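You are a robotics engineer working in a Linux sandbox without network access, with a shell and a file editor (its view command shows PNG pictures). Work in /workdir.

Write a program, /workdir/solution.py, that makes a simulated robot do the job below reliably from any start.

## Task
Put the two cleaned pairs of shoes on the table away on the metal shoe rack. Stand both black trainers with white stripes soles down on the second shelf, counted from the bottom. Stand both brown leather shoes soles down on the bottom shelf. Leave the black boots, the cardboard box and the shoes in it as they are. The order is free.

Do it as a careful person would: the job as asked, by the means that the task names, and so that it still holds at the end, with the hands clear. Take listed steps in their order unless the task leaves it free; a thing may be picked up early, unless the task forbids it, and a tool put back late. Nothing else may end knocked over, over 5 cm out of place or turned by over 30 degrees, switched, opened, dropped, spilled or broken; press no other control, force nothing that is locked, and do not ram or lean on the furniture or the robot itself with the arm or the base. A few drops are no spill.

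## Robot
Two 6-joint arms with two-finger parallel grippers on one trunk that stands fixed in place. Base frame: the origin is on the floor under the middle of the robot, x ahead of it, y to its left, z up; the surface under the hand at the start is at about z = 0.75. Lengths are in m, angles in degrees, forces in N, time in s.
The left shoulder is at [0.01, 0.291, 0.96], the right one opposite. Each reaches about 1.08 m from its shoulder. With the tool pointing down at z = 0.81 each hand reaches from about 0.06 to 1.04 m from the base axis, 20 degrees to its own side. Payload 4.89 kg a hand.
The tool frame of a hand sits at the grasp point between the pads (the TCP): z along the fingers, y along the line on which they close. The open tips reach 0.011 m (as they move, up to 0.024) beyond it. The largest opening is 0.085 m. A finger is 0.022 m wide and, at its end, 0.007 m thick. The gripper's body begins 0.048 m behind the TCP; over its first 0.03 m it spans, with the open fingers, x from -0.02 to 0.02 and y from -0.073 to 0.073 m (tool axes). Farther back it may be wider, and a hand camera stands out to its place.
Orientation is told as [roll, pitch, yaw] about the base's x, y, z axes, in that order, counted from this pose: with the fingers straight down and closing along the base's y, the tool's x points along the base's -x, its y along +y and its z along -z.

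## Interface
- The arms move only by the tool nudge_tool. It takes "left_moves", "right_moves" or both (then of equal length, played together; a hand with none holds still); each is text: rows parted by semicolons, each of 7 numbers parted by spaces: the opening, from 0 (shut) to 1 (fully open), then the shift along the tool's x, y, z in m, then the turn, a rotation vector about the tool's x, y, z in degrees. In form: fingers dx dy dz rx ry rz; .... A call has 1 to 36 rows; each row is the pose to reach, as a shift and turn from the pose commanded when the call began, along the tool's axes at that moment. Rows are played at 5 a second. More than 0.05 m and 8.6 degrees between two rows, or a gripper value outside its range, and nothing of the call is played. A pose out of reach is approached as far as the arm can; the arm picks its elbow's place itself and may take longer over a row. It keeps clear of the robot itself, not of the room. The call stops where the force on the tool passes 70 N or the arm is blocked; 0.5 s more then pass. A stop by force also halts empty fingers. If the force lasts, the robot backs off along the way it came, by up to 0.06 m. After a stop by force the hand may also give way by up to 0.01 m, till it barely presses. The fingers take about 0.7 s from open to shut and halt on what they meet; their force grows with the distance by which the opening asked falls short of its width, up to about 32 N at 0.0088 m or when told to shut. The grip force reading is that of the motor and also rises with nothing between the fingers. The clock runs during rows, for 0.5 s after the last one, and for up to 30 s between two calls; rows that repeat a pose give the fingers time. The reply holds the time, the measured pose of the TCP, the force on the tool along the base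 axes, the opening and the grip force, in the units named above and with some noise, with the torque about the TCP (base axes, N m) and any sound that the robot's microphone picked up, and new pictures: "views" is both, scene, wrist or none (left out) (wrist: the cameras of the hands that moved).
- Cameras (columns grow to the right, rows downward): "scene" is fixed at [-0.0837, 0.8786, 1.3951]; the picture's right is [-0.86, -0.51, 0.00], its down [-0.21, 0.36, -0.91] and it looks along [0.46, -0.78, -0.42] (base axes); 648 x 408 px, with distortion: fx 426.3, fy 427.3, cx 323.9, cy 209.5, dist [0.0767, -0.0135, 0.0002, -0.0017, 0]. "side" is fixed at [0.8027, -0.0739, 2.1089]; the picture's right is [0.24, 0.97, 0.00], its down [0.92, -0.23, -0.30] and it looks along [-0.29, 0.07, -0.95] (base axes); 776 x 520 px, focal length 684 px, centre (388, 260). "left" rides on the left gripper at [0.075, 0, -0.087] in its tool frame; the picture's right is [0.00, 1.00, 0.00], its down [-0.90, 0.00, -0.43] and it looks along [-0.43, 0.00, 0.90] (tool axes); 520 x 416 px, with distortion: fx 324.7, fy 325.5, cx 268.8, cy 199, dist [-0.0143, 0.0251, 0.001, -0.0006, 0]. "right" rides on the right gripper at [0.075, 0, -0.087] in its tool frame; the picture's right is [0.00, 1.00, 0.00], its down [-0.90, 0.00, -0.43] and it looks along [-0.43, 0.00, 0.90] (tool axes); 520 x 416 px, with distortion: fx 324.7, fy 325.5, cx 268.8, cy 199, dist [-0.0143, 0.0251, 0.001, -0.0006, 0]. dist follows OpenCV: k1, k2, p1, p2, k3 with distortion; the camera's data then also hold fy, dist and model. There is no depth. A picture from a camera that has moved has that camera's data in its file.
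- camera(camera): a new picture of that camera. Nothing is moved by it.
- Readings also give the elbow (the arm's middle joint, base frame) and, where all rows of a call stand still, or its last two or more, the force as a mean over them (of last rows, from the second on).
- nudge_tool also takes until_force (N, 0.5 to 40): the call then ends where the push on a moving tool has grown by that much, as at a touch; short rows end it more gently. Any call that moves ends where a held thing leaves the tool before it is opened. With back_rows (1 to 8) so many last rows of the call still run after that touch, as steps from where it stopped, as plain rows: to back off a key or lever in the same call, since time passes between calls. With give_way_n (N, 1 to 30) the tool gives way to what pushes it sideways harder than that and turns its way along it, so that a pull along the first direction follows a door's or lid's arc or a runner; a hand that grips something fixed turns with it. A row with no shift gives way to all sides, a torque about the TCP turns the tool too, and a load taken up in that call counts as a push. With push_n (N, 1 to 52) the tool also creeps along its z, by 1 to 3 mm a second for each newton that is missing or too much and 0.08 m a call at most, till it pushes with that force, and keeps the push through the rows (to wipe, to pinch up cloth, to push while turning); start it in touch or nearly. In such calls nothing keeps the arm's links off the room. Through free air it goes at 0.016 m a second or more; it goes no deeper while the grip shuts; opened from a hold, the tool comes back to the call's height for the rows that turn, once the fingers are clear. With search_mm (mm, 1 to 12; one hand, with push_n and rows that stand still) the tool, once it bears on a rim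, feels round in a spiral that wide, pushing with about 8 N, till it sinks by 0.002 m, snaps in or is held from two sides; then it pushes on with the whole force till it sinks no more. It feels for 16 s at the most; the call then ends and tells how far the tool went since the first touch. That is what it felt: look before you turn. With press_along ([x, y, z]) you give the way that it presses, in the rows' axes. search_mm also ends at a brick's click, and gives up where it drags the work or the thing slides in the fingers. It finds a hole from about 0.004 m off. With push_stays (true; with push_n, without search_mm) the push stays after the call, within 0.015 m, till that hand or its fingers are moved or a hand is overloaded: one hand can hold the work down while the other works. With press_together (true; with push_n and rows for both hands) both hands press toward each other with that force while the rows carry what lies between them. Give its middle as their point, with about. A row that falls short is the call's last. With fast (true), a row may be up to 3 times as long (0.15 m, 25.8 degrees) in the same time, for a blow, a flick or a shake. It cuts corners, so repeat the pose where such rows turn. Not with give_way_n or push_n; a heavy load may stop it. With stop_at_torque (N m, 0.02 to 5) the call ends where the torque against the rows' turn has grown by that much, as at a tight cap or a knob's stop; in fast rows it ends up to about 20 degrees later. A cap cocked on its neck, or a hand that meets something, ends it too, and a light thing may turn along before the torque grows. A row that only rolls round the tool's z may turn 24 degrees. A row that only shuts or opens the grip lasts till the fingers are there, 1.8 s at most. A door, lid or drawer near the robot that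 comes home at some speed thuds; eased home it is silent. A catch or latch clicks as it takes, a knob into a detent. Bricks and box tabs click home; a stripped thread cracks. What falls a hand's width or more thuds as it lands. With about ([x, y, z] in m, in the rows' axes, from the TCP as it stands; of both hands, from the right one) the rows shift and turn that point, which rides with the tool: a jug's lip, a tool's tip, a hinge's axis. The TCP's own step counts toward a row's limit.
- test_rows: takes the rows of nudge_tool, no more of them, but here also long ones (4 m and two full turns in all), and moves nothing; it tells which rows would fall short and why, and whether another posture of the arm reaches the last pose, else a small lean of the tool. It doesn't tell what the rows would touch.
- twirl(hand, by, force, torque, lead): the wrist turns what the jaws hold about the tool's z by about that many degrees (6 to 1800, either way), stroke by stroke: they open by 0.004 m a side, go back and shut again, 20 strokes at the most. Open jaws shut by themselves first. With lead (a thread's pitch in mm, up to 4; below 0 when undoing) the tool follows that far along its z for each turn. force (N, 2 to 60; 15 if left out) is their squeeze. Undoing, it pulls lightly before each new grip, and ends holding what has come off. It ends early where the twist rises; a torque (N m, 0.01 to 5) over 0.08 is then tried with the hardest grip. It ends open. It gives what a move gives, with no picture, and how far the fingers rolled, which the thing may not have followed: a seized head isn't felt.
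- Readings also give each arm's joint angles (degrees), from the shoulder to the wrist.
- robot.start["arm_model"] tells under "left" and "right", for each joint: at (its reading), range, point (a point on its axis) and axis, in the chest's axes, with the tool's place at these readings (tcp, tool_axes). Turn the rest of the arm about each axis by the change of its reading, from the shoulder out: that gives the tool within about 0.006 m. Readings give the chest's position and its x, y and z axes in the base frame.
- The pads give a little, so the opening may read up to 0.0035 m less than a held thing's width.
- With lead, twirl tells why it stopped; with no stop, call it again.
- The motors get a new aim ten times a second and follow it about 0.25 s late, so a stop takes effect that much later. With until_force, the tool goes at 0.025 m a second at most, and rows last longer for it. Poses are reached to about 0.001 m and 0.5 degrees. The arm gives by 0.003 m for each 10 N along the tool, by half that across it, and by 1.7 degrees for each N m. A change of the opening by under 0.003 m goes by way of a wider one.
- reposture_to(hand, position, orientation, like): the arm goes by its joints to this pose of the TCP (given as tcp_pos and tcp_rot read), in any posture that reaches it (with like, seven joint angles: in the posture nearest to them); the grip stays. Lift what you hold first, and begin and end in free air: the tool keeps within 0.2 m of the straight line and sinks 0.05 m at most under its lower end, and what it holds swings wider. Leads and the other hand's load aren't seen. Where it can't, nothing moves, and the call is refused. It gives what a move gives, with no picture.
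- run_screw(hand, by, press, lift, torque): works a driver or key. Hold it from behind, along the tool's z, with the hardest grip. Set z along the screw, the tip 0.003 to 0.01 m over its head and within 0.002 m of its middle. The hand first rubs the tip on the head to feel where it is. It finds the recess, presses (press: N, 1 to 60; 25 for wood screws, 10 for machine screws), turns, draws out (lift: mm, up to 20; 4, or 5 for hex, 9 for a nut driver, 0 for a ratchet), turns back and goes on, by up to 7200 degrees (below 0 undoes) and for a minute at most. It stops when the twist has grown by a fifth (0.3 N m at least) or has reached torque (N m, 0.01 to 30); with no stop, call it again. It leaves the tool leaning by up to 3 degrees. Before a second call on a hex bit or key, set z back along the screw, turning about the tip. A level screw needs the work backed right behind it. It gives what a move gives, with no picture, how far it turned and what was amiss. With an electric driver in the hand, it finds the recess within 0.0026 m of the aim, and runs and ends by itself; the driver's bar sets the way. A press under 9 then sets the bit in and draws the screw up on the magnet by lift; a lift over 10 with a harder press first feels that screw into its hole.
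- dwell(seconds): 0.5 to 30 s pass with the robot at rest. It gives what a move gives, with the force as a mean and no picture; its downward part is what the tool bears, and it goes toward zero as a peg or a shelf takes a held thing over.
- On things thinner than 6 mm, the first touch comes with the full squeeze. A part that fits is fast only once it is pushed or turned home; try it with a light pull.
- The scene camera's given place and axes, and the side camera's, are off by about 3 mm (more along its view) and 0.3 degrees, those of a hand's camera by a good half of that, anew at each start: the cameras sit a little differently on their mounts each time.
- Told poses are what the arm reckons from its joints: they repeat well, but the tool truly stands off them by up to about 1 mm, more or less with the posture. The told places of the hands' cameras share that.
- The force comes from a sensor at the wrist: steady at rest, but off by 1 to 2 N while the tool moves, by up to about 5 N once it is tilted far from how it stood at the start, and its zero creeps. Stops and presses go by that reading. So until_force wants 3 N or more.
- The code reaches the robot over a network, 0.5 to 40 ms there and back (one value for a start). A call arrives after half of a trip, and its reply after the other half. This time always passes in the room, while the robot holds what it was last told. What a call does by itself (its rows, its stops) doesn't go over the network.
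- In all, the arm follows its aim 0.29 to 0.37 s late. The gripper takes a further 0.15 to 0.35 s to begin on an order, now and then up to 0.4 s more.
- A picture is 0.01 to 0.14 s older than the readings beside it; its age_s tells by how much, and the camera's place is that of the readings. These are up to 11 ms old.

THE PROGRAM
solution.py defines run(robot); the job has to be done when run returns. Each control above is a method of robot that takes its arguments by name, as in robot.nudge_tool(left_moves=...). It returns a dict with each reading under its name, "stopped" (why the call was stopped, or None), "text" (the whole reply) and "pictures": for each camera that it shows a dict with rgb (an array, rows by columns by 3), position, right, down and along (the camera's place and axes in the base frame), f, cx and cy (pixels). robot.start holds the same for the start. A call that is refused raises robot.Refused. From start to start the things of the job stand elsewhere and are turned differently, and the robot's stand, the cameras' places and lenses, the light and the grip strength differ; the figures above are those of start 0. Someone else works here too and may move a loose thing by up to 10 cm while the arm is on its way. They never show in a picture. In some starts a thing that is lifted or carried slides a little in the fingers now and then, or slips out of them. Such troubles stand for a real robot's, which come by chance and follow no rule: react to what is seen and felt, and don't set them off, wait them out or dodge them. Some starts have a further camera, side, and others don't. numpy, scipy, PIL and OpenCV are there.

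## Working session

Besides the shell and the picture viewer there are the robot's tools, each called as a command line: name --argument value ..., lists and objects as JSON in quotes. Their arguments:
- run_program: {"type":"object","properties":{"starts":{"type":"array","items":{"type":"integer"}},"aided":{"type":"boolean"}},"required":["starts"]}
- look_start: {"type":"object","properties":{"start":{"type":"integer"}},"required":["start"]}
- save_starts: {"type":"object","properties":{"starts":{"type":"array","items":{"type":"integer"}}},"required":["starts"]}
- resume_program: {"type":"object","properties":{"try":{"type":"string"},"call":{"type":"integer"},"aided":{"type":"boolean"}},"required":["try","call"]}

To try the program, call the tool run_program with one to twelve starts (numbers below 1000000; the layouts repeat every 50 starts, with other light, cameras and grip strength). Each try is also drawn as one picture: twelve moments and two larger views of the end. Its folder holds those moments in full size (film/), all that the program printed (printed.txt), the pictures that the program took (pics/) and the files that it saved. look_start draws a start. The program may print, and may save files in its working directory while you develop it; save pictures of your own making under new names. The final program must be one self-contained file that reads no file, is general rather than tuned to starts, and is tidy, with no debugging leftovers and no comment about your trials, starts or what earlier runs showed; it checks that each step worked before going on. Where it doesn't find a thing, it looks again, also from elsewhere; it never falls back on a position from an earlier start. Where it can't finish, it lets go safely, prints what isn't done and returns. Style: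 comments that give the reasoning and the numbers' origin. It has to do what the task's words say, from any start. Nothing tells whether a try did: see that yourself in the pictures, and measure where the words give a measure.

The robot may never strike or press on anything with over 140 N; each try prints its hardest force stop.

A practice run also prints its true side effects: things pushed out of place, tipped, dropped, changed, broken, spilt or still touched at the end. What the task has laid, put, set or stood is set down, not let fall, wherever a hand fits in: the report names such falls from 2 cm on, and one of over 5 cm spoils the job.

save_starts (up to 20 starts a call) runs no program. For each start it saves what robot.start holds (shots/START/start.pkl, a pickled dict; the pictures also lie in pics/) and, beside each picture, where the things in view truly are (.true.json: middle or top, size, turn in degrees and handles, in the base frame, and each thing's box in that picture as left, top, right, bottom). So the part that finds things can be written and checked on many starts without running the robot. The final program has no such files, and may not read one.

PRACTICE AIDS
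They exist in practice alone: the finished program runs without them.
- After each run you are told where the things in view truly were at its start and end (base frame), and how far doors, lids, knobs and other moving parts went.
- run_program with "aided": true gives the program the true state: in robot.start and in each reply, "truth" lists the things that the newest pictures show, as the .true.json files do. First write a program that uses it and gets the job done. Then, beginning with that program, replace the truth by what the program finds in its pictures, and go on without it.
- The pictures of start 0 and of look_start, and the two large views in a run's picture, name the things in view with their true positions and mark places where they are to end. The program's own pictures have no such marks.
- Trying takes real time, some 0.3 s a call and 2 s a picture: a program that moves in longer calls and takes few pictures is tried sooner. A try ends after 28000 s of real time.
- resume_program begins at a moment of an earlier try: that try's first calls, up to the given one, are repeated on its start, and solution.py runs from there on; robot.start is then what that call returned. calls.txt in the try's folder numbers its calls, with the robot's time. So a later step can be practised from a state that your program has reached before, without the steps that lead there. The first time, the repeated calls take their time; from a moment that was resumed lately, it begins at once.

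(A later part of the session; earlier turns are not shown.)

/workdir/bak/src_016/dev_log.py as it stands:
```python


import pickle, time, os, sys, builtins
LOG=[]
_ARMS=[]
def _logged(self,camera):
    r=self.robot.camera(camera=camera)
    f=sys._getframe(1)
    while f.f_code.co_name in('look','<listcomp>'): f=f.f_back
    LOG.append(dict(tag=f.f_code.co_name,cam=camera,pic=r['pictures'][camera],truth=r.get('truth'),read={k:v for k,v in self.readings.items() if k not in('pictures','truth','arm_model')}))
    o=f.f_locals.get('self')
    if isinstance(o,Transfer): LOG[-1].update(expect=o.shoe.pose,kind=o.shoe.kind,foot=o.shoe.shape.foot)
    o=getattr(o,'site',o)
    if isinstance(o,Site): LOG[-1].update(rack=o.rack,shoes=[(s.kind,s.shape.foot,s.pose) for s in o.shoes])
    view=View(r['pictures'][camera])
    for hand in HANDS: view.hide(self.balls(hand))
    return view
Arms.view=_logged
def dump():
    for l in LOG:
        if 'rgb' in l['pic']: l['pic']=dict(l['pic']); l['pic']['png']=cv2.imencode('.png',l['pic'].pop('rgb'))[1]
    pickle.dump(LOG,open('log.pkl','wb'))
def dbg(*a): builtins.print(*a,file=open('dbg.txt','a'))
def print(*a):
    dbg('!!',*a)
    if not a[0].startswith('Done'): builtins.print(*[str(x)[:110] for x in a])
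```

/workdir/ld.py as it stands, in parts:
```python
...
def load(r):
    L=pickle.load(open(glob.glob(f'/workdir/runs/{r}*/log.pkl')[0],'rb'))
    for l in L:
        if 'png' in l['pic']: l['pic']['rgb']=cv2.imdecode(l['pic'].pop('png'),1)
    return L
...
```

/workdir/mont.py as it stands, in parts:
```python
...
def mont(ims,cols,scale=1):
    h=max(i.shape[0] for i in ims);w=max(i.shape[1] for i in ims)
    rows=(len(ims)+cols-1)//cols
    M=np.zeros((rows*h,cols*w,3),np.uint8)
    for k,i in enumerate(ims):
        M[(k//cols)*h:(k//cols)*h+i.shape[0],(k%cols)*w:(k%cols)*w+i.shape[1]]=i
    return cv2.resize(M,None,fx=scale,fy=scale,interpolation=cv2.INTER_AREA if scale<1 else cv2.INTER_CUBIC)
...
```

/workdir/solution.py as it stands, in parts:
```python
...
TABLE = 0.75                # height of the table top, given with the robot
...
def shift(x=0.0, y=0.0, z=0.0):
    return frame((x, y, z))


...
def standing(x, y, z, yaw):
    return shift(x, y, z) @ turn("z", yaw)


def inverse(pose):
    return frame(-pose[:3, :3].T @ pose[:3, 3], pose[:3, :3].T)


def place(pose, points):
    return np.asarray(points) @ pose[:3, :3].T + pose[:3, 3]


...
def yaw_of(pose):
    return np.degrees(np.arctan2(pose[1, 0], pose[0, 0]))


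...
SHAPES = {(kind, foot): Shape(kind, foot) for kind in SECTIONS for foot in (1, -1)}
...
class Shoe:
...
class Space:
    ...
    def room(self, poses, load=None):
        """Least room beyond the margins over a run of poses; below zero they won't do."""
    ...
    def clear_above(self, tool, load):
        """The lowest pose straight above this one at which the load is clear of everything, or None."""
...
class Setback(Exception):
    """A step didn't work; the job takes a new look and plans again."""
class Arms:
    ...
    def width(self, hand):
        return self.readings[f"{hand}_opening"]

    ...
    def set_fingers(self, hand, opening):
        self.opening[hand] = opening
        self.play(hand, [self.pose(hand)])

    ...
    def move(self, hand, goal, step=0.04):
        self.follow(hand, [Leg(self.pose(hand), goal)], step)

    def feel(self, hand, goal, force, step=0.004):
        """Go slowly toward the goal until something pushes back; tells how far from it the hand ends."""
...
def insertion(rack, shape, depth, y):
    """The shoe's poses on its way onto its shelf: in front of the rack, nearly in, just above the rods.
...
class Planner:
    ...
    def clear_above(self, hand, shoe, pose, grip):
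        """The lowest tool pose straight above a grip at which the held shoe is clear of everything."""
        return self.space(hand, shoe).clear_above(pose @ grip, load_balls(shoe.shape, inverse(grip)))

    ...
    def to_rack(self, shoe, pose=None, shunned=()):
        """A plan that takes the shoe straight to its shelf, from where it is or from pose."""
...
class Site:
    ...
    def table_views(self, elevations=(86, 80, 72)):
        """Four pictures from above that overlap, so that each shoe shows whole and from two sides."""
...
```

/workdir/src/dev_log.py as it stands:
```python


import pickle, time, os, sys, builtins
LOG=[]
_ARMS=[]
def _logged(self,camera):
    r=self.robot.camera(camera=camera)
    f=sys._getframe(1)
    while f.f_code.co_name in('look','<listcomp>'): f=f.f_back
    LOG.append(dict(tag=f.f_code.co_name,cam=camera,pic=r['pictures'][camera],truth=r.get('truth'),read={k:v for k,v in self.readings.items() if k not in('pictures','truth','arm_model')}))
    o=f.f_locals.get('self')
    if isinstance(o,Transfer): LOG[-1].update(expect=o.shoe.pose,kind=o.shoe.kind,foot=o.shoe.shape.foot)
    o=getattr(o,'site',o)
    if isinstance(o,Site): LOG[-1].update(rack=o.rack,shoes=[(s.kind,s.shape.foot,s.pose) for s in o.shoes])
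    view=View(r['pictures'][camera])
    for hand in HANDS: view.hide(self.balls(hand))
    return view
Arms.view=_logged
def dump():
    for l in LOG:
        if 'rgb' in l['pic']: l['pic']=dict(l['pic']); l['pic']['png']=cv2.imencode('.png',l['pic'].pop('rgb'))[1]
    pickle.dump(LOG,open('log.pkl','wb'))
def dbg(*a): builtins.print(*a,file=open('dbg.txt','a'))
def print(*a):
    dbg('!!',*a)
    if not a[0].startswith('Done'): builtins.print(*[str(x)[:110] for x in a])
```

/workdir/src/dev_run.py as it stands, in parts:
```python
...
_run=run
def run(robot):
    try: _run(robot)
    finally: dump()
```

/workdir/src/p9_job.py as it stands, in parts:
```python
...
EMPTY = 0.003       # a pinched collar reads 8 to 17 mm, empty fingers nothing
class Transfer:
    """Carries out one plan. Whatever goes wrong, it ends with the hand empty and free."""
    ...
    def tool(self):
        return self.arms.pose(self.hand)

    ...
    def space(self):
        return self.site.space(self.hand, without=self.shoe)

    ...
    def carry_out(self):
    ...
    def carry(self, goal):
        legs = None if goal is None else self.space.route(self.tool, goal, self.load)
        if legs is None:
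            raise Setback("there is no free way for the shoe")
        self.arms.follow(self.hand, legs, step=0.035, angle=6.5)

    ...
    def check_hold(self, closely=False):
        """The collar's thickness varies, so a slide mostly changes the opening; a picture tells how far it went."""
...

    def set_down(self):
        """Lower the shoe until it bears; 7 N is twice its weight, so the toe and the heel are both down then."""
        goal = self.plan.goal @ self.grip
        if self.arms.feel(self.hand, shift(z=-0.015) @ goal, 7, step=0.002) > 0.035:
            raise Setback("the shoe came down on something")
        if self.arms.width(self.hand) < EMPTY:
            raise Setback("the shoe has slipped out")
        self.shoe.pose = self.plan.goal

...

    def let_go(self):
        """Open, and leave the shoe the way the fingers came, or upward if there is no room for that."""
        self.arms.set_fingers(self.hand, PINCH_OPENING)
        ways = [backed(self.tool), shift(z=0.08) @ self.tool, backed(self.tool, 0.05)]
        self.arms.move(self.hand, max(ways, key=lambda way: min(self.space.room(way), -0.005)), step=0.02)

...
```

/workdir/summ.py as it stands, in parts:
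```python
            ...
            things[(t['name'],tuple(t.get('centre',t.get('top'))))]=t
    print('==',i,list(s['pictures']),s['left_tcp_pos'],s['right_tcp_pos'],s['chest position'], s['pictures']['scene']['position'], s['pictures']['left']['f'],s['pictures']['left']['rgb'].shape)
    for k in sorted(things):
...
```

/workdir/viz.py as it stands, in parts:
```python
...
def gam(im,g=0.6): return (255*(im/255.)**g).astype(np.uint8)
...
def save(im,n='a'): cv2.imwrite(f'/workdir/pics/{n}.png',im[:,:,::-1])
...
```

run_program --starts '[23,9,10,11,12,13]'

```text
start 23: the program ran to its end; ended at 855 s after 305 calls; force stops 0; side effects: none; picture: runs/016_start23/film.png
truly, at the start (base frame, m): black trainer middle [0.773, 0.185, 0.811], turned -76.0 degrees; second rack shelf top [0.998, 0.023, 1.046], turned -90.0 degrees; black trainer middle [0.54, 0.099, 0.811], turned 9.0 degrees; leather shoe middle [0.551, -0.076, 0.792], turned -178.0 degrees; bottom rack shelf top [0.998, 0.023, 0.871], turned -90.0 degrees; leather shoe middle [0.695, -0.202, 0.792], turned 0.0 degrees
truly, at the end (base frame, m): black trainer middle [0.993, 0.058, 1.107], turned 0.0 degrees; second rack shelf top [0.998, 0.023, 1.046], turned -90.0 degrees; black trainer middle [0.992, 0.221, 1.107], turned 2.0 degrees; leather shoe middle [0.979, -0.187, 0.913], turned -2.0 degrees; bottom rack shelf top [0.998, 0.023, 0.871], turned -90.0 degrees; leather shoe middle [0.981, -0.017, 0.913], turned -1.0 degrees
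truly, parts that move: front box flap turns from -245 (shut) to 0 (open) degrees: 0.1 at the start, 0.1 to 0.1 on the way, 0.1 at the end; right box flap turns from -255 (shut) to 0 (open) degrees: 0.1 at the start, 0.1 to 0.1 on the way, 0.1 at the end; back box flap turns from -95 (shut) to 0 (open) degrees: 0 at the start, 0 to 0 on the way, 0 at the end
Setback: the left arm was stopped: stopped in row 18 (left hand): the held thing left the tool; the commanded 
Setback: the shoe caught on the rack.
Setback: the shoe caught on the rack.

start 9: the program ran to its end; ended at 658 s after 229 calls; force stops 0; side effects: none; picture: runs/016_start9/film.png
truly, at the start (base frame, m): black trainer middle [0.677, 0.15, 0.811], turned 84.0 degrees; second rack shelf top [0.948, -0.027, 1.046], turned -90.0 degrees; black trainer middle [0.455, 0.1, 0.811], turned 72.0 degrees; leather shoe middle [0.49, -0.151, 0.792], turned 0.0 degrees; bottom rack shelf top [0.948, -0.027, 0.871], turned -90.0 degrees; leather shoe middle [0.645, -0.252, 0.792], turned 0.0 degrees
truly, at the end (base frame, m): black trainer middle [0.942, 0.179, 1.107], turned 4.0 degrees; second rack shelf top [0.948, -0.027, 1.046], turned -90.0 degrees; black trainer middle [0.941, 0.004, 1.107], turned 3.0 degrees; leather shoe middle [0.929, -0.24, 0.913], turned -4.0 degrees; bottom rack shelf top [0.948, -0.027, 0.871], turned -90.0 degrees; leather shoe middle [0.929, -0.076, 0.913], turned 0.0 degrees
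truly, parts that move: front box flap turns from -245 (shut) to 0 (open) degrees: 0.1 at the start, 0.1 to 0.1 on the way, 0.1 at the end; right box flap turns from -255 (shut) to 0 (open) degrees: 0.1 at the start, 0.1 to 0.1 on the way, 0.1 at the end; back box flap turns from -95 (shut) to 0 (open) degrees: 0 at the start, 0 to 0 on the way, 0 at the end
Setback: the shoe caught on the rack.
Setback: the shoe has slid in the fingers.

start 10: the program ran to its end; ended at 534 s after 197 calls; force stops 0; side effects: none; picture: runs/016_start10/film.png
truly, at the start (base frame, m): black trainer middle [0.723, 0.085, 0.811], turned -76.0 degrees; second rack shelf top [0.948, -0.077, 1.046], turned -90.0 degrees; black trainer middle [0.537, 0.043, 0.811], turned 98.0 degrees; leather shoe middle [0.49, -0.201, 0.792], turned 0.0 degrees; bottom rack shelf top [0.948, -0.077, 0.871], turned -90.0 degrees; leather shoe middle [0.645, -0.302, 0.792], turned 0.0 degrees
truly, at the end (base frame, m): black trainer middle [0.946, -0.036, 1.107], turned 6.0 degrees; second rack shelf top [0.948, -0.077, 1.046], turned -90.0 degrees; black trainer middle [0.947, 0.119, 1.107], turned 3.0 degrees; leather shoe middle [0.934, -0.122, 0.913], turned -3.0 degrees; bottom rack shelf top [0.948, -0.077, 0.871], turned -90.0 degrees; leather shoe middle [0.935, -0.284, 0.913], turned 0.0 degrees
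truly, parts that move: front box flap turns from -245 (shut) to 0 (open) degrees: 0.1 at the start, 0.1 to 0.1 on the way, 0.1 at the end; right box flap turns from -255 (shut) to 0 (open) degrees: 0.1 at the start, 0.1 to 0.1 on the way, 0.1 at the end; back box flap turns from -95 (shut) to 0 (open) degrees: 0 at the start, 0 to 0 on the way, 0 at the end

start 11: the program ran to its end; ended at 497 s after 188 calls; force stops 0; side effects: none; picture: runs/016_start11/film.png
truly, at the start (base frame, m): black trainer middle [0.773, 0.135, 0.811], turned -76.0 degrees; second rack shelf top [0.998, -0.027, 1.046], turned -90.0 degrees; black trainer middle [0.535, 0.229, 0.811], turned 0.0 degrees; leather shoe middle [0.542, -0.014, 0.792], turned -71.0 degrees; bottom rack shelf top [0.998, -0.027, 0.871], turned -90.0 degrees; leather shoe middle [0.695, -0.252, 0.792], turned 0.0 degrees
truly, at the end (base frame, m): black trainer middle [0.997, -0.002, 1.107], turned 6.0 degrees; second rack shelf top [0.998, -0.027, 1.046], turned -90.0 degrees; black trainer middle [0.997, 0.157, 1.107], turned -2.0 degrees; leather shoe middle [0.985, -0.079, 0.913], turned -3.0 degrees; bottom rack shelf top [0.998, -0.027, 0.871], turned -90.0 degrees; leather shoe middle [0.987, -0.243, 0.913], turned 0.0 degrees
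truly, parts that move: front box flap turns from -245 (shut) to 0 (open) degrees: 0.1 at the start, 0.1 to 0.1 on the way, 0.1 at the end; right box flap turns from -255 (shut) to 0 (open) degrees: 0.1 at the start, 0.1 to 0.1 on the way, 0.1 at the end

start 12: the program ran to its end; ended at 565 s after 213 calls; force stops 0; side effects: none; picture: runs/016_start12/film.png
truly, at the start (base frame, m): black trainer middle [0.823, 0.085, 0.811], turned -76.0 degrees; second rack shelf top [1.048, -0.077, 1.046], turned -90.0 degrees; black trainer middle [0.59, 0.246, 0.811], turned -157.0 degrees; leather shoe middle [0.655, -0.17, 0.792], turned -7.0 degrees; bottom rack shelf top [1.048, -0.077, 0.871], turned -90.0 degrees; leather shoe middle [0.745, -0.302, 0.792], turned 0.0 degrees
truly, at the end (base frame, m): black trainer middle [1.042, -0.038, 1.107], turned 5.0 degrees; second rack shelf top [1.048, -0.077, 1.046], turned -90.0 degrees; black trainer middle [1.044, 0.118, 1.107], turned 2.0 degrees; leather shoe middle [1.03, -0.12, 0.913], turned 0.0 degrees; bottom rack shelf top [1.048, -0.077, 0.871], turned -90.0 degrees; leather shoe middle [1.032, 0.045, 0.913], turned 1.0 degrees
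truly, parts that move: front box flap turns from -245 (shut) to 0 (open) degrees: 0.1 at the start, 0.1 to 0.1 on the way, 0.1 at the end; right box flap turns from -255 (shut) to 0 (open) degrees: 0.1 at the start, 0.1 to 0.1 on the way, 0.1 at the end; scrubber handle turns from 0 (shut) to 80 (open) degrees: 14.9 at the start, 14.9 to 14.9 on the way, 14.9 at the end; back box flap turns from -95 (shut) to 0 (open) degrees: 0 at the start, 0 to 0 on the way, 0 at the end

start 13: the program ran to its end; ended at 587 s after 230 calls; force stops 0; side effects: none; picture: runs/016_start13/film.png
truly, at the start (base frame, m): black trainer middle [0.723, 0.135, 0.811], turned -76.0 degrees; second rack shelf top [0.948, -0.027, 1.046], turned -90.0 degrees; black trainer middle [0.489, 0.187, 0.811], turned -36.0 degrees; leather shoe middle [0.49, -0.151, 0.792], turned 0.0 degrees; bottom rack shelf top [0.948, -0.027, 0.871], turned -90.0 degrees; leather shoe middle [0.645, -0.252, 0.792], turned 0.0 degrees
truly, at the end (base frame, m): black trainer middle [0.942, 0.175, 1.107], turned 5.0 degrees; second rack shelf top [0.948, -0.026, 1.046], turned -90.0 degrees; black trainer middle [0.942, 0.003, 1.107], turned 4.0 degrees; leather shoe middle [0.93, -0.071, 0.913], turned 1.0 degrees; bottom rack shelf top [0.948, -0.026, 0.871], turned -90.0 degrees; leather shoe middle [0.931, 0.095, 0.913], turned 0.0 degrees
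truly, parts that move: front box flap turns from -245 (shut) to 0 (open) degrees: 0.1 at the start, 0.1 to 0.1 on the way, 0.1 at the end; right box flap turns from -255 (shut) to 0 (open) degrees: 0.1 at the start, 0.1 to 0.1 on the way, 0.1 at the end; scrubber handle turns from 0 (shut) to 80 (open) degrees: 14.9 at the start, 14.9 to 14.9 on the way, 14.9 at the end; back box flap turns from -95 (shut) to 0 (open) degrees: 0 at the start, 0 to 0 on the way, 0 at the end
Setback: the shoe is no longer where it was seen.
```

```bash
cd /workdir; cat > st.py <<'E'
import sys,glob,re
for d in sorted(glob.glob(f'/workdir/runs/{sys.argv[1]}_*')):
    T=open(d+'/dbg.txt').read().splitlines()
    g=lambda p:[m for l in T for m in re.findall(p,l)]
    print(d.split('/')[-1],'pinch',','.join(g(r'pinch short(\d+)')),'| w',','.join(g(r'closed w(\d+)')),'g',g(r' g(\d+)')[:1],'| appr',min(g(r'approach n1 m([\d.]+)')),'| load',min(g(r'see_load n\d m([\d.]+)')),'| down',','.join(g(r'set_down short(\d+)')),'| in',max(map(int,g(r'shelve short(\d+)'))),'| push',max(map(int,g(r'push_home short(\d+)'))),'| min m',min(m for l in T if l.startswith('survey') for m in re.findall(r' m([\d.]+)',l)))
E
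python3 st.py 016
```

```text
016_start10 pinch 0,1,1,1,1 | w 16,14,11,11,11 g ['30'] | appr 0.49 | load 0.61 | down 16,16,16,16,15 | in 1 | push 1 | min m 0.57
016_start11 pinch 0,1,1,0,1 | w 10,15,11,9,11 g ['36'] | appr 0.43 | load 0.65 | down 16,15,15,15,15 | in 2 | push 1 | min m 0.50
016_start12 pinch 1,0,1,1,1,1 | w 16,12,10,13,10,10 g ['41'] | appr 0.52 | load 0.57 | down 22,19,16,18,16,15 | in 1 | push 2 | min m 0.55
016_start13 pinch 1,1,1,1,0,1 | w 16,12,9,14,10,11 g ['23'] | appr 0.19 | load 0.60 | down 16,15,15,15,15,15 | in 1 | push 1 | min m 0.55
016_start23 pinch 1,0,1,1,1,1,1,1 | w 13,16,11,16,11,10,13,14 g ['25'] | appr 0.50 | load 0.59 | down 15,16,18,16,25 | in 25 | push 1 | min m 0.56
016_start9 pinch 1,1,4,1,1,0 | w 14,14,12,12,14,10 g ['33'] | appr 0.54 | load 0.53 | down 15,20,15,15 | in 18 | push 1 | min m 0.54
```

```bash
cd /workdir; ls -l --time-style=full-iso runs/016_*/log.pkl runs/016_*/film.png | awk '{print $7,$9}'; ls -ld --time-style=full-iso runs/016_*/pics/00[01]_* | awk '{print $7,$9}' | head; grep -B12 -A4 "PUT BACK" runs/016_start23/dbg.txt runs/016_start9/dbg.txt -h | grep -v "approach" | cut -c1-150
```

```text
00:00:00.000000000 runs/016_start10/film.png
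17:08:34.503032052 runs/016_start10/log.pkl
00:00:00.000000000 runs/016_start11/film.png
17:06:01.267038934 runs/016_start11/log.pkl
00:00:00.000000000 runs/016_start12/film.png
17:11:41.227023667 runs/016_start12/log.pkl
00:00:00.000000000 runs/016_start13/film.png
17:12:38.175021109 runs/016_start13/log.pkl
00:00:00.000000000 runs/016_start23/film.png
17:30:08.842973925 runs/016_start23/log.pkl
00:00:00.000000000 runs/016_start9/film.png
17:17:38.951007602 runs/016_start9/log.pkl
00:00:00.000000000 runs/016_start10/pics/000_left.json
00:00:00.000000000 runs/016_start10/pics/000_left.png
00:00:00.000000000 runs/016_start10/pics/000_right.json
00:00:00.000000000 runs/016_start10/pics/000_right.png
00:00:00.000000000 runs/016_start10/pics/000_scene.json
00:00:00.000000000 runs/016_start10/pics/000_scene.png
00:00:00.000000000 runs/016_start10/pics/000_side.json
00:00:00.000000000 runs/016_start10/pics/000_side.png
00:00:00.000000000 runs/016_start11/pics/000_left.json
00:00:00.000000000 runs/016_start11/pics/000_left.png
!! Setback: the left arm was stopped: stopped in row 18 (left hand): the held thing left the tool; the commanded pose is now the measured one.
survey t525.9 log58 t+1(-7,195,1046|2 m0.72) l-1(-18,-44,871|-0 m0.66) l+1(-18,-215,871|-2 m0.68) t-1(-288,179,750|-23 m0.66)
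plan left t-1(-288,179,750|-23 m0.66) [-0.068  0.029  0.087] RACK t-1(-50,30,1046|0 m0.00) 
   feel pinch short1 w28.7 t541.6 
   closed w10.9 g26.5
   hold w10.5
   hold w9.5
   see_load n1 m0.74 heel[ 7 -9 -5] toe[ 6  4 -8] log59
   feel shelve short1 w8.8 t567.4 
   feel shelve short20 w8.8 t569.7 stopped in row 9 (left hand): 
   PUT BACK t569.7
   feel put_back short5 w8.8 t580.1 
   feel put_back short37 w8.0 t587.1 stopped in row 12 (left hand):
!! Setback: the shoe caught on the rack.
survey t626.2 log68 t+1(-7,195,1046|2 m0.72) l-1(-18,-44,871|-0 m0.67) l+1(-18,-215,871|-2 m0.68) t-1(-284,181,750|-25 m0.67)
plan left t-1(-284,181,750|-25 m0.67) [-0.068 -0.029  0.087] RACK t-1(-50,30,1046|0 m0.00) 2nd
   feel pinch short1 w28.3 t642.7 
   closed w13.3 g25.6
   hold w11.5
   see_load n1 m0.76 heel[ 6  6 -4] toe[  5   0 -11] log69
   hold w10.5
   see_load n1 m0.75 heel[ 6  7 -5] toe[  6   0 -15] log70
   feel shelve short1 w9.1 t684.8 
   feel shelve short25 w9.1 t686.9 stopped in row 8 (left hand): 
   PUT BACK t686.9
   feel put_back short1 w7.7 t697.1 
   feel put_back short41 w7.7 t703.9 stopped in row 11 (left hand):
!! Setback: the shoe caught on the rack.
survey t742.8 log79 t+1(-7,196,1046|2 m0.72) l-1(-18,-44,871|-0 m0.66) l+1(-18,-215,871|-2 m0.68) t-1(-277,179,750|-21 m0.65)
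--
rack [ 0.947 -0.026] -0.2
survey t30.5 log10 t+1(-493,123,750|72 m0.56) t-1(-272,173,750|84 m0.63) l+1(-457,-128,750|0 m0.54) l-1(-302,-228,750|1 m0.56)
plan left t+1(-493,123,750|72 m0.56) [-0.068  0.029  0.087] RACK t+1(-50,192,1046|0 m0.00) 
   feel pinch short1 w29.1 t50.7 
   closed w14.0 g33.9
   hold w14.0
   hold w9.2
   see_load n1 m0.76 heel[ 11 -12 -10] toe[ 11  -5 -13] log11
   feel shelve short0 w9.2 t80.7 
   feel shelve short18 w9.2 t83.0 stopped in row 9 (left hand): 
   PUT BACK t83.0
   feel put_back short2 w9.2 t93.7 
   feel put_back short33 w9.2 t105.1 stopped in row 14 (left hand):
!! Setback: the shoe caught on the rack.
survey t124.1 log16 t+1(-489,129,750|69 m0.57) l+1(-456,-128,750|0 m0.56) t-1(-272,173,750|84 m0.64) l-1(-302,-227,750|1 m0.57)
--
   feel shelve short1 w11.2 t293.4 
   feel set_down short20 w11.2 t294.9 stopped in row 5 (right hand):
   feel push_home short0 w21.6 t306.2 
survey t354.8 log34 t+1(-8,32,1046|3 m0.68) l+1(-15,-216,871|-4 m0.64) t-1(-272,173,750|84 m0.63) l-1(-302,-228,750|1 m0.54)
plan right l-1(-302,-228,750|1 m0.54) [-0.062  0.028  0.06 ] RACK l-1(-55,-71,871|0 m0.00) 
   feel pinch short1 w29.1 t376.3 
   closed w12.3 g33.7
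   hold w11.5
   hold w9.5
   see_load n1 m0.53 heel[ -7  -5 -13] toe[-12  33 -41] log35
   PUT BACK t396.5
   feel put_back short38 w9.5 t404.4 stopped in row 23 (right hand)
!! Setback: the shoe has slid in the fingers.
survey t455.0 log44 t+1(-8,31,1046|3 m0.68) l+1(-15,-216,871|-4 m0.63) t-1(-272,173,750|84 m0.63) l-1(-292,-219,750|5 m0.55)
plan right l-1(-292,-219,750|5 m0.55) [-0.062 -0.028  0.06 ] RACK l-1(-55,-51,871|0 m0.00) 
```

```bash
cd /workdir && python3 - <<'E'
s=open('/workdir/src/p9_job.py').read()
old=s[s.index("    def set_down(self):"):s.index("    def let_go(self):")]
new='''    def lower(self, goal):
        """Straight down until the shoe bears; tells how far above the goal that was.

        7 N is twice the shoe's weight, so both toe and heel are down by then."""
        below = shift(z=goal[2, 3] - 0.015 - self.tool[2, 3]) @ self.tool
        return self.arms.feel(self.hand, below, 7, step=0.002) - 0.015

    def set_down(self):
        early = self.lower(self.plan.goal @ self.grip)
        if self.arms.width(self.hand) < EMPTY:
            raise Setback("the shoe has slipped out")
        if early > 0.03:        # more than it can slide in the fingers
            raise Setback("the shoe came down on something")
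        x, y = (self.tool @ inverse(self.grip))[:2, 3]
        self.shoe.pose = standing(x, y, self.plan.goal[2, 3], yaw_of(self.plan.goal))

    def stand(self):
        self.carry(self.space.clear_above(self.plan.goal @ self.plan.grip, self.load))
        self.check_hold()
        self.set_down()

    def shelve(self):
        depth, y = (inverse(self.site.rack) @ self.plan.goal)[:2, 3]
        entry, nearly, above = (pose @ self.grip for pose in insertion(self.site.rack, self.shoe.shape, depth, y))
        self.carry(entry)
        self.check_hold(closely=True)
        self.entry = entry
        short = self.arms.feel(self.hand, nearly, 9, step=0.007)
        if short < 0.012:
            short = self.arms.feel(self.hand, above, 9)
        if 0.006 < short < 0.04:
            # A shoe that has sagged meets the rods early, but it can still go on level.
            self.arms.move(self.hand, shift(z=0.004) @ self.tool)
            short = self.arms.feel(self.hand, shift(z=self.tool[2, 3] - above[2, 3]) @ above, 9)
        if short > 0.015:
            raise Setback("the shoe caught on the rack")
        self.set_down()

    def put_back(self):
        """Return the shoe to where it stood; if no free way is known, feel the way there."""
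        if self.entry is not None:
            self.arms.feel(self.hand, shift(z=0.004) @ self.tool, 9)
            self.arms.feel(self.hand, self.entry, 15)
        try:
            self.carry(self.space.clear_above(self.home, self.load))
        except Setback:
            if self.arms.width(self.hand) > EMPTY:
                self.arms.feel(self.hand, shift(z=max(0.1, self.tool[2, 3] - self.home[2, 3])) @ self.home, 12)
        if self.arms.width(self.hand) > EMPTY:
            self.lower(self.home)
        self.shoe.pose = self.plan.origin

'''
open('/workdir/src/p9_job.py','w').write(s.replace(old,new))
s=open('/workdir/src/dev_run.py').read()
s=s.replace('''    try: _run(robot)
    finally: dump()''','''    T={}; t0=time.time(); c0=time.process_time()
    for n in('camera','nudge_tool'):
        def g(f=getattr(robot,n),n=n,**k):
            t=time.time()
            try: return f(**k)
            finally: T[n]=T.get(n,0)+time.time()-t
        setattr(robot,n,g)
    try: _run(robot)
    finally: dbg('wall',round(time.time()-t0),'cpu',round(time.process_time()-c0),{k:round(v) for k,v in T.items()},'pics',len(LOG)); dump()''')
open('/workdir/src/dev_run.py','w').write(s)
E
sed -i 's/set_down short/lower short/' st.py
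cat > build.sh <<'E'
#!/bin/bash
cd /workdir
cat src/p[0-9]*.py > solution.py
case $1 in
 final) ;;
 log) cat src/dev_log.py src/dev_run.py >> solution.py;;
 *) cat src/dev_log.py src/dev_run.py src/dev_$1.py >> solution.py;;
esac
python3 -m py_compile solution.py
E
cat > src/dev_drop.py <<'E'
KIND={'black trainer':'trainer','leather shoe':'leather'}
def put_shoes_away(site):
    rng=np.random.default_rng(int(site.arms.readings['left_tcp_pos'][0]*1e4)); n=0; failed=[]
    def shelve(self):
        depth,y=(inverse(site.rack)@self.plan.goal)[:2,3]
        entry=insertion(site.rack,self.shoe.shape,depth,y)[0]@self.grip
        back=shift(x=-rng.choice([0,.05]))@entry
        self.carry(back if self.space.room(back,self.load)>0 else entry)
        dbg('DROP',self.shoe.kind,(inverse(site.rack)@self.tool@inverse(self.grip))[:3,3].round(2))
        self.arms.set_fingers(self.hand,(self.arms.width(self.hand)+.001)/.085); site.arms.robot.dwell(seconds=1)
        self.arms.set_fingers(self.hand,.3); site.arms.robot.dwell(seconds=1)
        self.home=None; raise Setback('dropped')
    Transfer.shelve=shelve
    for k in range(6):
        site.views=site.table_views()
        T=list({tuple(t['centre']):t for l in LOG[-4:] for t in l['truth'] if t['name'] in KIND}.values())
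        dbg('TRUTH',*[f"{KIND[t['name']][0]}{(place(inverse(site.rack),t['centre'])*1000).round()} yaw{t['yaw']} tilt{t['tilt']};" for t in T])
        site.shoes=[Shoe(SHAPES[KIND[t['name']],1],standing(*t['centre'][:2],TABLE,t['yaw']),1 if t['tilt']<5 else 0) for t in T]
        if k==5: break
        P=Planner(site.rack,site.shoes); plan=None
        for s in sorted((s for s in site.shoes if s.match),key=lambda s:(s.kind!=('trainer' if k!=2 else 'leather'),rng.random())):
            plan=plan or P.to_rack(s)
        if not plan: break
        try: Transfer(site,plan,True).carry_out()
        except Setback as e: pass
E
./build.sh drop
```

```text
(no output)
```

run_program --starts '[2,22,29]' --aided true

```text
start 2: the program ran to its end; ended at 273 s after 134 calls; force stops 0; side effects: black was dropped, not set down; school was dropped, not set down; black trainer was let fall 26 cm into its place; leather shoe was let fall 17 cm into its place; picture: runs/017_start2/film.png
truly, at the start (base frame, m): black trainer middle [0.773, 0.135, 0.811], turned -76.0 degrees; second rack shelf top [0.998, -0.027, 1.046], turned -90.0 degrees; black trainer middle [0.512, 0.324, 0.811], turned 112.0 degrees; leather shoe middle [0.54, -0.151, 0.792], turned 0.0 degrees; bottom rack shelf top [0.998, -0.027, 0.871], turned -90.0 degrees; leather shoe middle [0.695, -0.252, 0.792], turned 0.0 degrees
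truly, at the end (base frame, m): black trainer middle [0.776, 0.136, 0.811], turned -78.0 degrees; second rack shelf top [0.998, -0.027, 1.046], turned -90.0 degrees; black trainer middle [0.651, 0.171, 0.871], turned -9.0 degrees; leather shoe middle [0.677, -0.054, 0.792], turned 2.0 degrees; bottom rack shelf top [0.998, -0.027, 0.871], turned -90.0 degrees; leather shoe middle [0.695, -0.252, 0.792], turned 0.0 degrees
truly, parts that move: front box flap turns from -245 (shut) to 0 (open) degrees: 0.1 at the start, 0.1 to 0.1 on the way, 0.1 at the end; right box flap turns from -255 (shut) to 0 (open) degrees: 0.1 at the start, 0.1 to 0.1 on the way, 0.1 at the end; scrubber handle turns from 0 (shut) to 80 (open) degrees: 14.9 at the start, 14.9 to 14.9 on the way, 14.9 at the end
Not done: 0 of 2 trainers are on the second shelf.
Not done: 0 of 2 leather shoes are on the bottom shelf.

start 22: the program ran to its end; ended at 282 s after 134 calls; force stops 0; side effects: black was dropped, not set down; black was dropped, not set down; black trainer was let fall 31 cm into its place; picture: runs/017_start22/film.png
truly, at the start (base frame, m): black trainer middle [0.68, 0.194, 0.811], turned 102.0 degrees; second rack shelf top [0.948, 0.023, 1.046], turned -90.0 degrees; black trainer middle [0.43, 0.196, 0.811], turned -93.0 degrees; leather shoe middle [0.49, -0.101, 0.792], turned 0.0 degrees; bottom rack shelf top [0.948, 0.023, 0.871], turned -90.0 degrees; leather shoe middle [0.645, -0.202, 0.792], turned 0.0 degrees
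truly, at the end (base frame, m): black trainer middle [0.572, 0.264, 0.811], turned -1.0 degrees; second rack shelf top [0.948, 0.023, 1.046], turned -90.0 degrees; black trainer middle [0.497, 0.409, 0.795], turned 23.0 degrees; leather shoe middle [0.49, -0.101, 0.792], turned 0.0 degrees; bottom rack shelf top [0.948, 0.023, 0.871], turned -90.0 degrees; leather shoe middle [0.65, -0.207, 0.792], turned 6.0 degrees
truly, parts that move: front box flap turns from -245 (shut) to 0 (open) degrees: 0.1 at the start, 0.1 to 0.1 on the way, 0.1 at the end; right box flap turns from -255 (shut) to 0 (open) degrees: 0.1 at the start, 0.1 to 0.1 on the way, 0.1 at the end; scrubber handle turns from 0 (shut) to 80 (open) degrees: 14.9 at the start, 14.9 to 14.9 on the way, 14.9 at the end
Not done: 0 of 2 trainers are on the second shelf.
Not done: 0 of 2 leather shoes are on the bottom shelf.

start 29: the program ran to its end; ended at 274 s after 133 calls; force stops 0; side effects: black was dropped, not set down; black was dropped, not set down; black trainer was let fall 32 cm into its place; black trainer was let fall 30 cm into its place; picture: runs/017_start29/film.png
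truly, at the start (base frame, m): black trainer middle [0.705, 0.194, 0.811], turned 79.0 degrees; second rack shelf top [0.998, 0.023, 1.046], turned -90.0 degrees; black trainer middle [0.519, 0.38, 0.811], turned -58.0 degrees; leather shoe middle [0.492, -0.114, 0.792], turned 90.0 degrees; bottom rack shelf top [0.998, 0.023, 0.871], turned -90.0 degrees; leather shoe middle [0.695, -0.202, 0.792], turned 0.0 degrees
truly, at the end (base frame, m): black trainer middle [0.548, 0.15, 0.811], turned 13.0 degrees; second rack shelf top [0.998, 0.023, 1.046], turned -90.0 degrees; black trainer middle [0.686, 0.405, 0.795], turned -15.0 degrees; leather shoe middle [0.492, -0.114, 0.792], turned 90.0 degrees; bottom rack shelf top [0.998, 0.023, 0.871], turned -90.0 degrees; leather shoe middle [0.695, -0.202, 0.792], turned 0.0 degrees
truly, parts that move: front box flap turns from -245 (shut) to 0 (open) degrees: 0.1 at the start, 0.1 to 0.1 on the way, 0.1 at the end; right box flap turns from -255 (shut) to 0 (open) degrees: 0.1 at the start, 0.1 to 2.7 on the way, 2.7 at the end; scrubber handle turns from 0 (shut) to 80 (open) degrees: 14.9 at the start, 14.9 to 14.9 on the way, 14.9 at the end
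Not done: 0 of 2 trainers are on the second shelf.
Not done: 0 of 2 leather shoes are on the bottom shelf.
```

```bash
cd /workdir; for d in runs/017_*; do echo $d; grep -E "DROP|TRUTH|wall" $d/dbg.txt; done
```

```text
runs/017_start2
TRUTH t[-224.  159.  811.] yaw-76.0 tilt0; t[-486.  347.  811.] yaw112.0 tilt0; l[-455. -128.  792.] yaw0.0 tilt0; l[-299. -228.  792.] yaw0.0 tilt0;
DROP trainer [-0.31  0.19  1.07]
TRUTH t[-225.  160.  811.] yaw-77.0 tilt0; t[-385.  190.  811.] yaw-48.0 tilt0; l[-455. -128.  792.] yaw0.0 tilt0; l[-299. -228.  792.] yaw0.0 tilt0;
DROP trainer [-0.36  0.19  1.07]
TRUTH t[-223.  160.  811.] yaw-78.0 tilt0; t[-425.  236.  811.] yaw-11.0 tilt0; l[-455. -128.  792.] yaw0.0 tilt0; l[-299. -228.  792.] yaw0.0 tilt0;
DROP leather [-0.3  -0.04  0.92]
TRUTH t[-223.  160.  811.] yaw-78.0 tilt0; t[-425.  236.  811.] yaw-11.0 tilt0; l[-319.  -30.  792.] yaw2.0 tilt0; l[-299. -228.  792.] yaw0.0 tilt0;
DROP trainer [-0.36  0.19  1.07]
TRUTH t[-221.  160.  811.] yaw-78.0 tilt0; t[-417.  222.  811.] yaw-20.0 tilt0; l[-319.  -30.  792.] yaw2.0 tilt0; l[-299. -228.  792.] yaw0.0 tilt0;
DROP trainer [-0.31  0.19  1.07]
TRUTH t[-221.  160.  811.] yaw-78.0 tilt0; t[-346.  195.  871.] yaw-9.0 tilt32; l[-319.  -30.  792.] yaw2.0 tilt0; l[-299. -228.  792.] yaw0.0 tilt0;
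wall 1088 cpu 5 {'nudge_tool': 979, 'camera': 49} pics 35
runs/017_start22
TRUTH t[-267.  167.  811.] yaw102.0 tilt0; t[-517.  167.  811.] yaw-93.0 tilt0; l[-455. -129.  792.] yaw0.0 tilt0; l[-299. -229.  792.] yaw0.0 tilt0;
DROP trainer [-0.31  0.19  1.07]
TRUTH t[-266.  165.  811.] yaw101.0 tilt0; t[-375.  313.  830.] yaw53.0 tilt37; l[-455. -129.  792.] yaw0.0 tilt0; l[-299. -229.  792.] yaw0.0 tilt0;
DROP trainer [-0.31  0.19  1.07]
TRUTH t[-372.  222.  811.] yaw2.0 tilt0; t[-451.  377.  795.] yaw32.0 tilt103; l[-455. -129.  792.] yaw0.0 tilt0; l[-299. -229.  792.] yaw0.0 tilt0;
TRUTH t[-372.  222.  811.] yaw2.0 tilt0; t[-451.  377.  795.] yaw32.0 tilt103; l[-455. -129.  792.] yaw0.0 tilt0; l[-294. -234.  792.] yaw6.0 tilt0;
DROP trainer [-0.36  0.19  1.07]
TRUTH t[-456.  114.  811.] yaw13.0 tilt0; t[-451.  377.  795.] yaw32.0 tilt103; l[-455. -129.  792.] yaw0.0 tilt0; l[-294. -234.  792.] yaw6.0 tilt0;
DROP trainer [-0.31  0.19  1.07]
TRUTH t[-376.  236.  811.] yaw-1.0 tilt0; t[-452.  381.  795.] yaw23.0 tilt103; l[-455. -129.  792.] yaw0.0 tilt0; l[-294. -234.  792.] yaw6.0 tilt0;
wall 1140 cpu 6 {'nudge_tool': 1038, 'camera': 49} pics 36
runs/017_start29
TRUTH t[-291.  172.  811.] yaw79.0 tilt0; t[-477.  358.  811.] yaw-58.0 tilt0; l[-504. -136.  792.] yaw90.0 tilt0; l[-301. -224.  792.] yaw0.0 tilt0;
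DROP trainer [-0.31  0.19  1.07]
TRUTH t[-292.  169.  811.] yaw79.0 tilt0; t[-310.  374.  809.] yaw-4.0 tilt86; l[-504. -136.  792.] yaw90.0 tilt0; l[-301. -224.  792.] yaw0.0 tilt0;
DROP trainer [-0.31  0.19  1.07]
TRUTH t[-373.  263.  811.] yaw-19.0 tilt0; t[-310.  383.  795.] yaw-15.0 tilt103; l[-504. -136.  792.] yaw90.0 tilt0; l[-301. -224.  792.] yaw0.0 tilt0;
DROP trainer [-0.36  0.19  1.07]
TRUTH t[-414.  128.  811.] yaw22.0 tilt0; t[-310.  383.  795.] yaw-15.0 tilt103; l[-504. -136.  792.] yaw90.0 tilt0; l[-301. -224.  792.] yaw0.0 tilt0;
DROP trainer [-0.31  0.19  1.07]
TRUTH t[-371.  251.  811.] yaw-12.0 tilt0; t[-310.  383.  795.] yaw-15.0 tilt103; l[-504. -136.  792.] yaw90.0 tilt0; l[-301. -224.  792.] yaw0.0 tilt0;
DROP trainer [-0.36  0.19  1.07]
TRUTH t[-448.  128.  811.] yaw13.0 tilt0; t[-310.  383.  795.] yaw-15.0 tilt103; l[-504. -136.  792.] yaw90.0 tilt0; l[-301. -224.  792.] yaw0.0 tilt0;
wall 1092 cpu 5 {'nudge_tool': 980, 'camera': 50} pics 35
```

```bash
cd /workdir
cat > t.py <<'E'
from ld import *
ims=[]
for r,n in (('017_start22',1),('017_start22',-1),('017_start29',1),('017_start29',-1),('017_start2/',-1)):
    L=[l for l in pickle.load(open(f'runs/{r}/log.pkl','rb')) if l['tag']=='table_views'][4:]
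    l=L[4*n if n>0 else -4]; ims.append(gam(cv2.imdecode(l['pic']['png'],1),.7))
save(mont(ims,3))
E
python3 t.py
```

```text
(no output)
```

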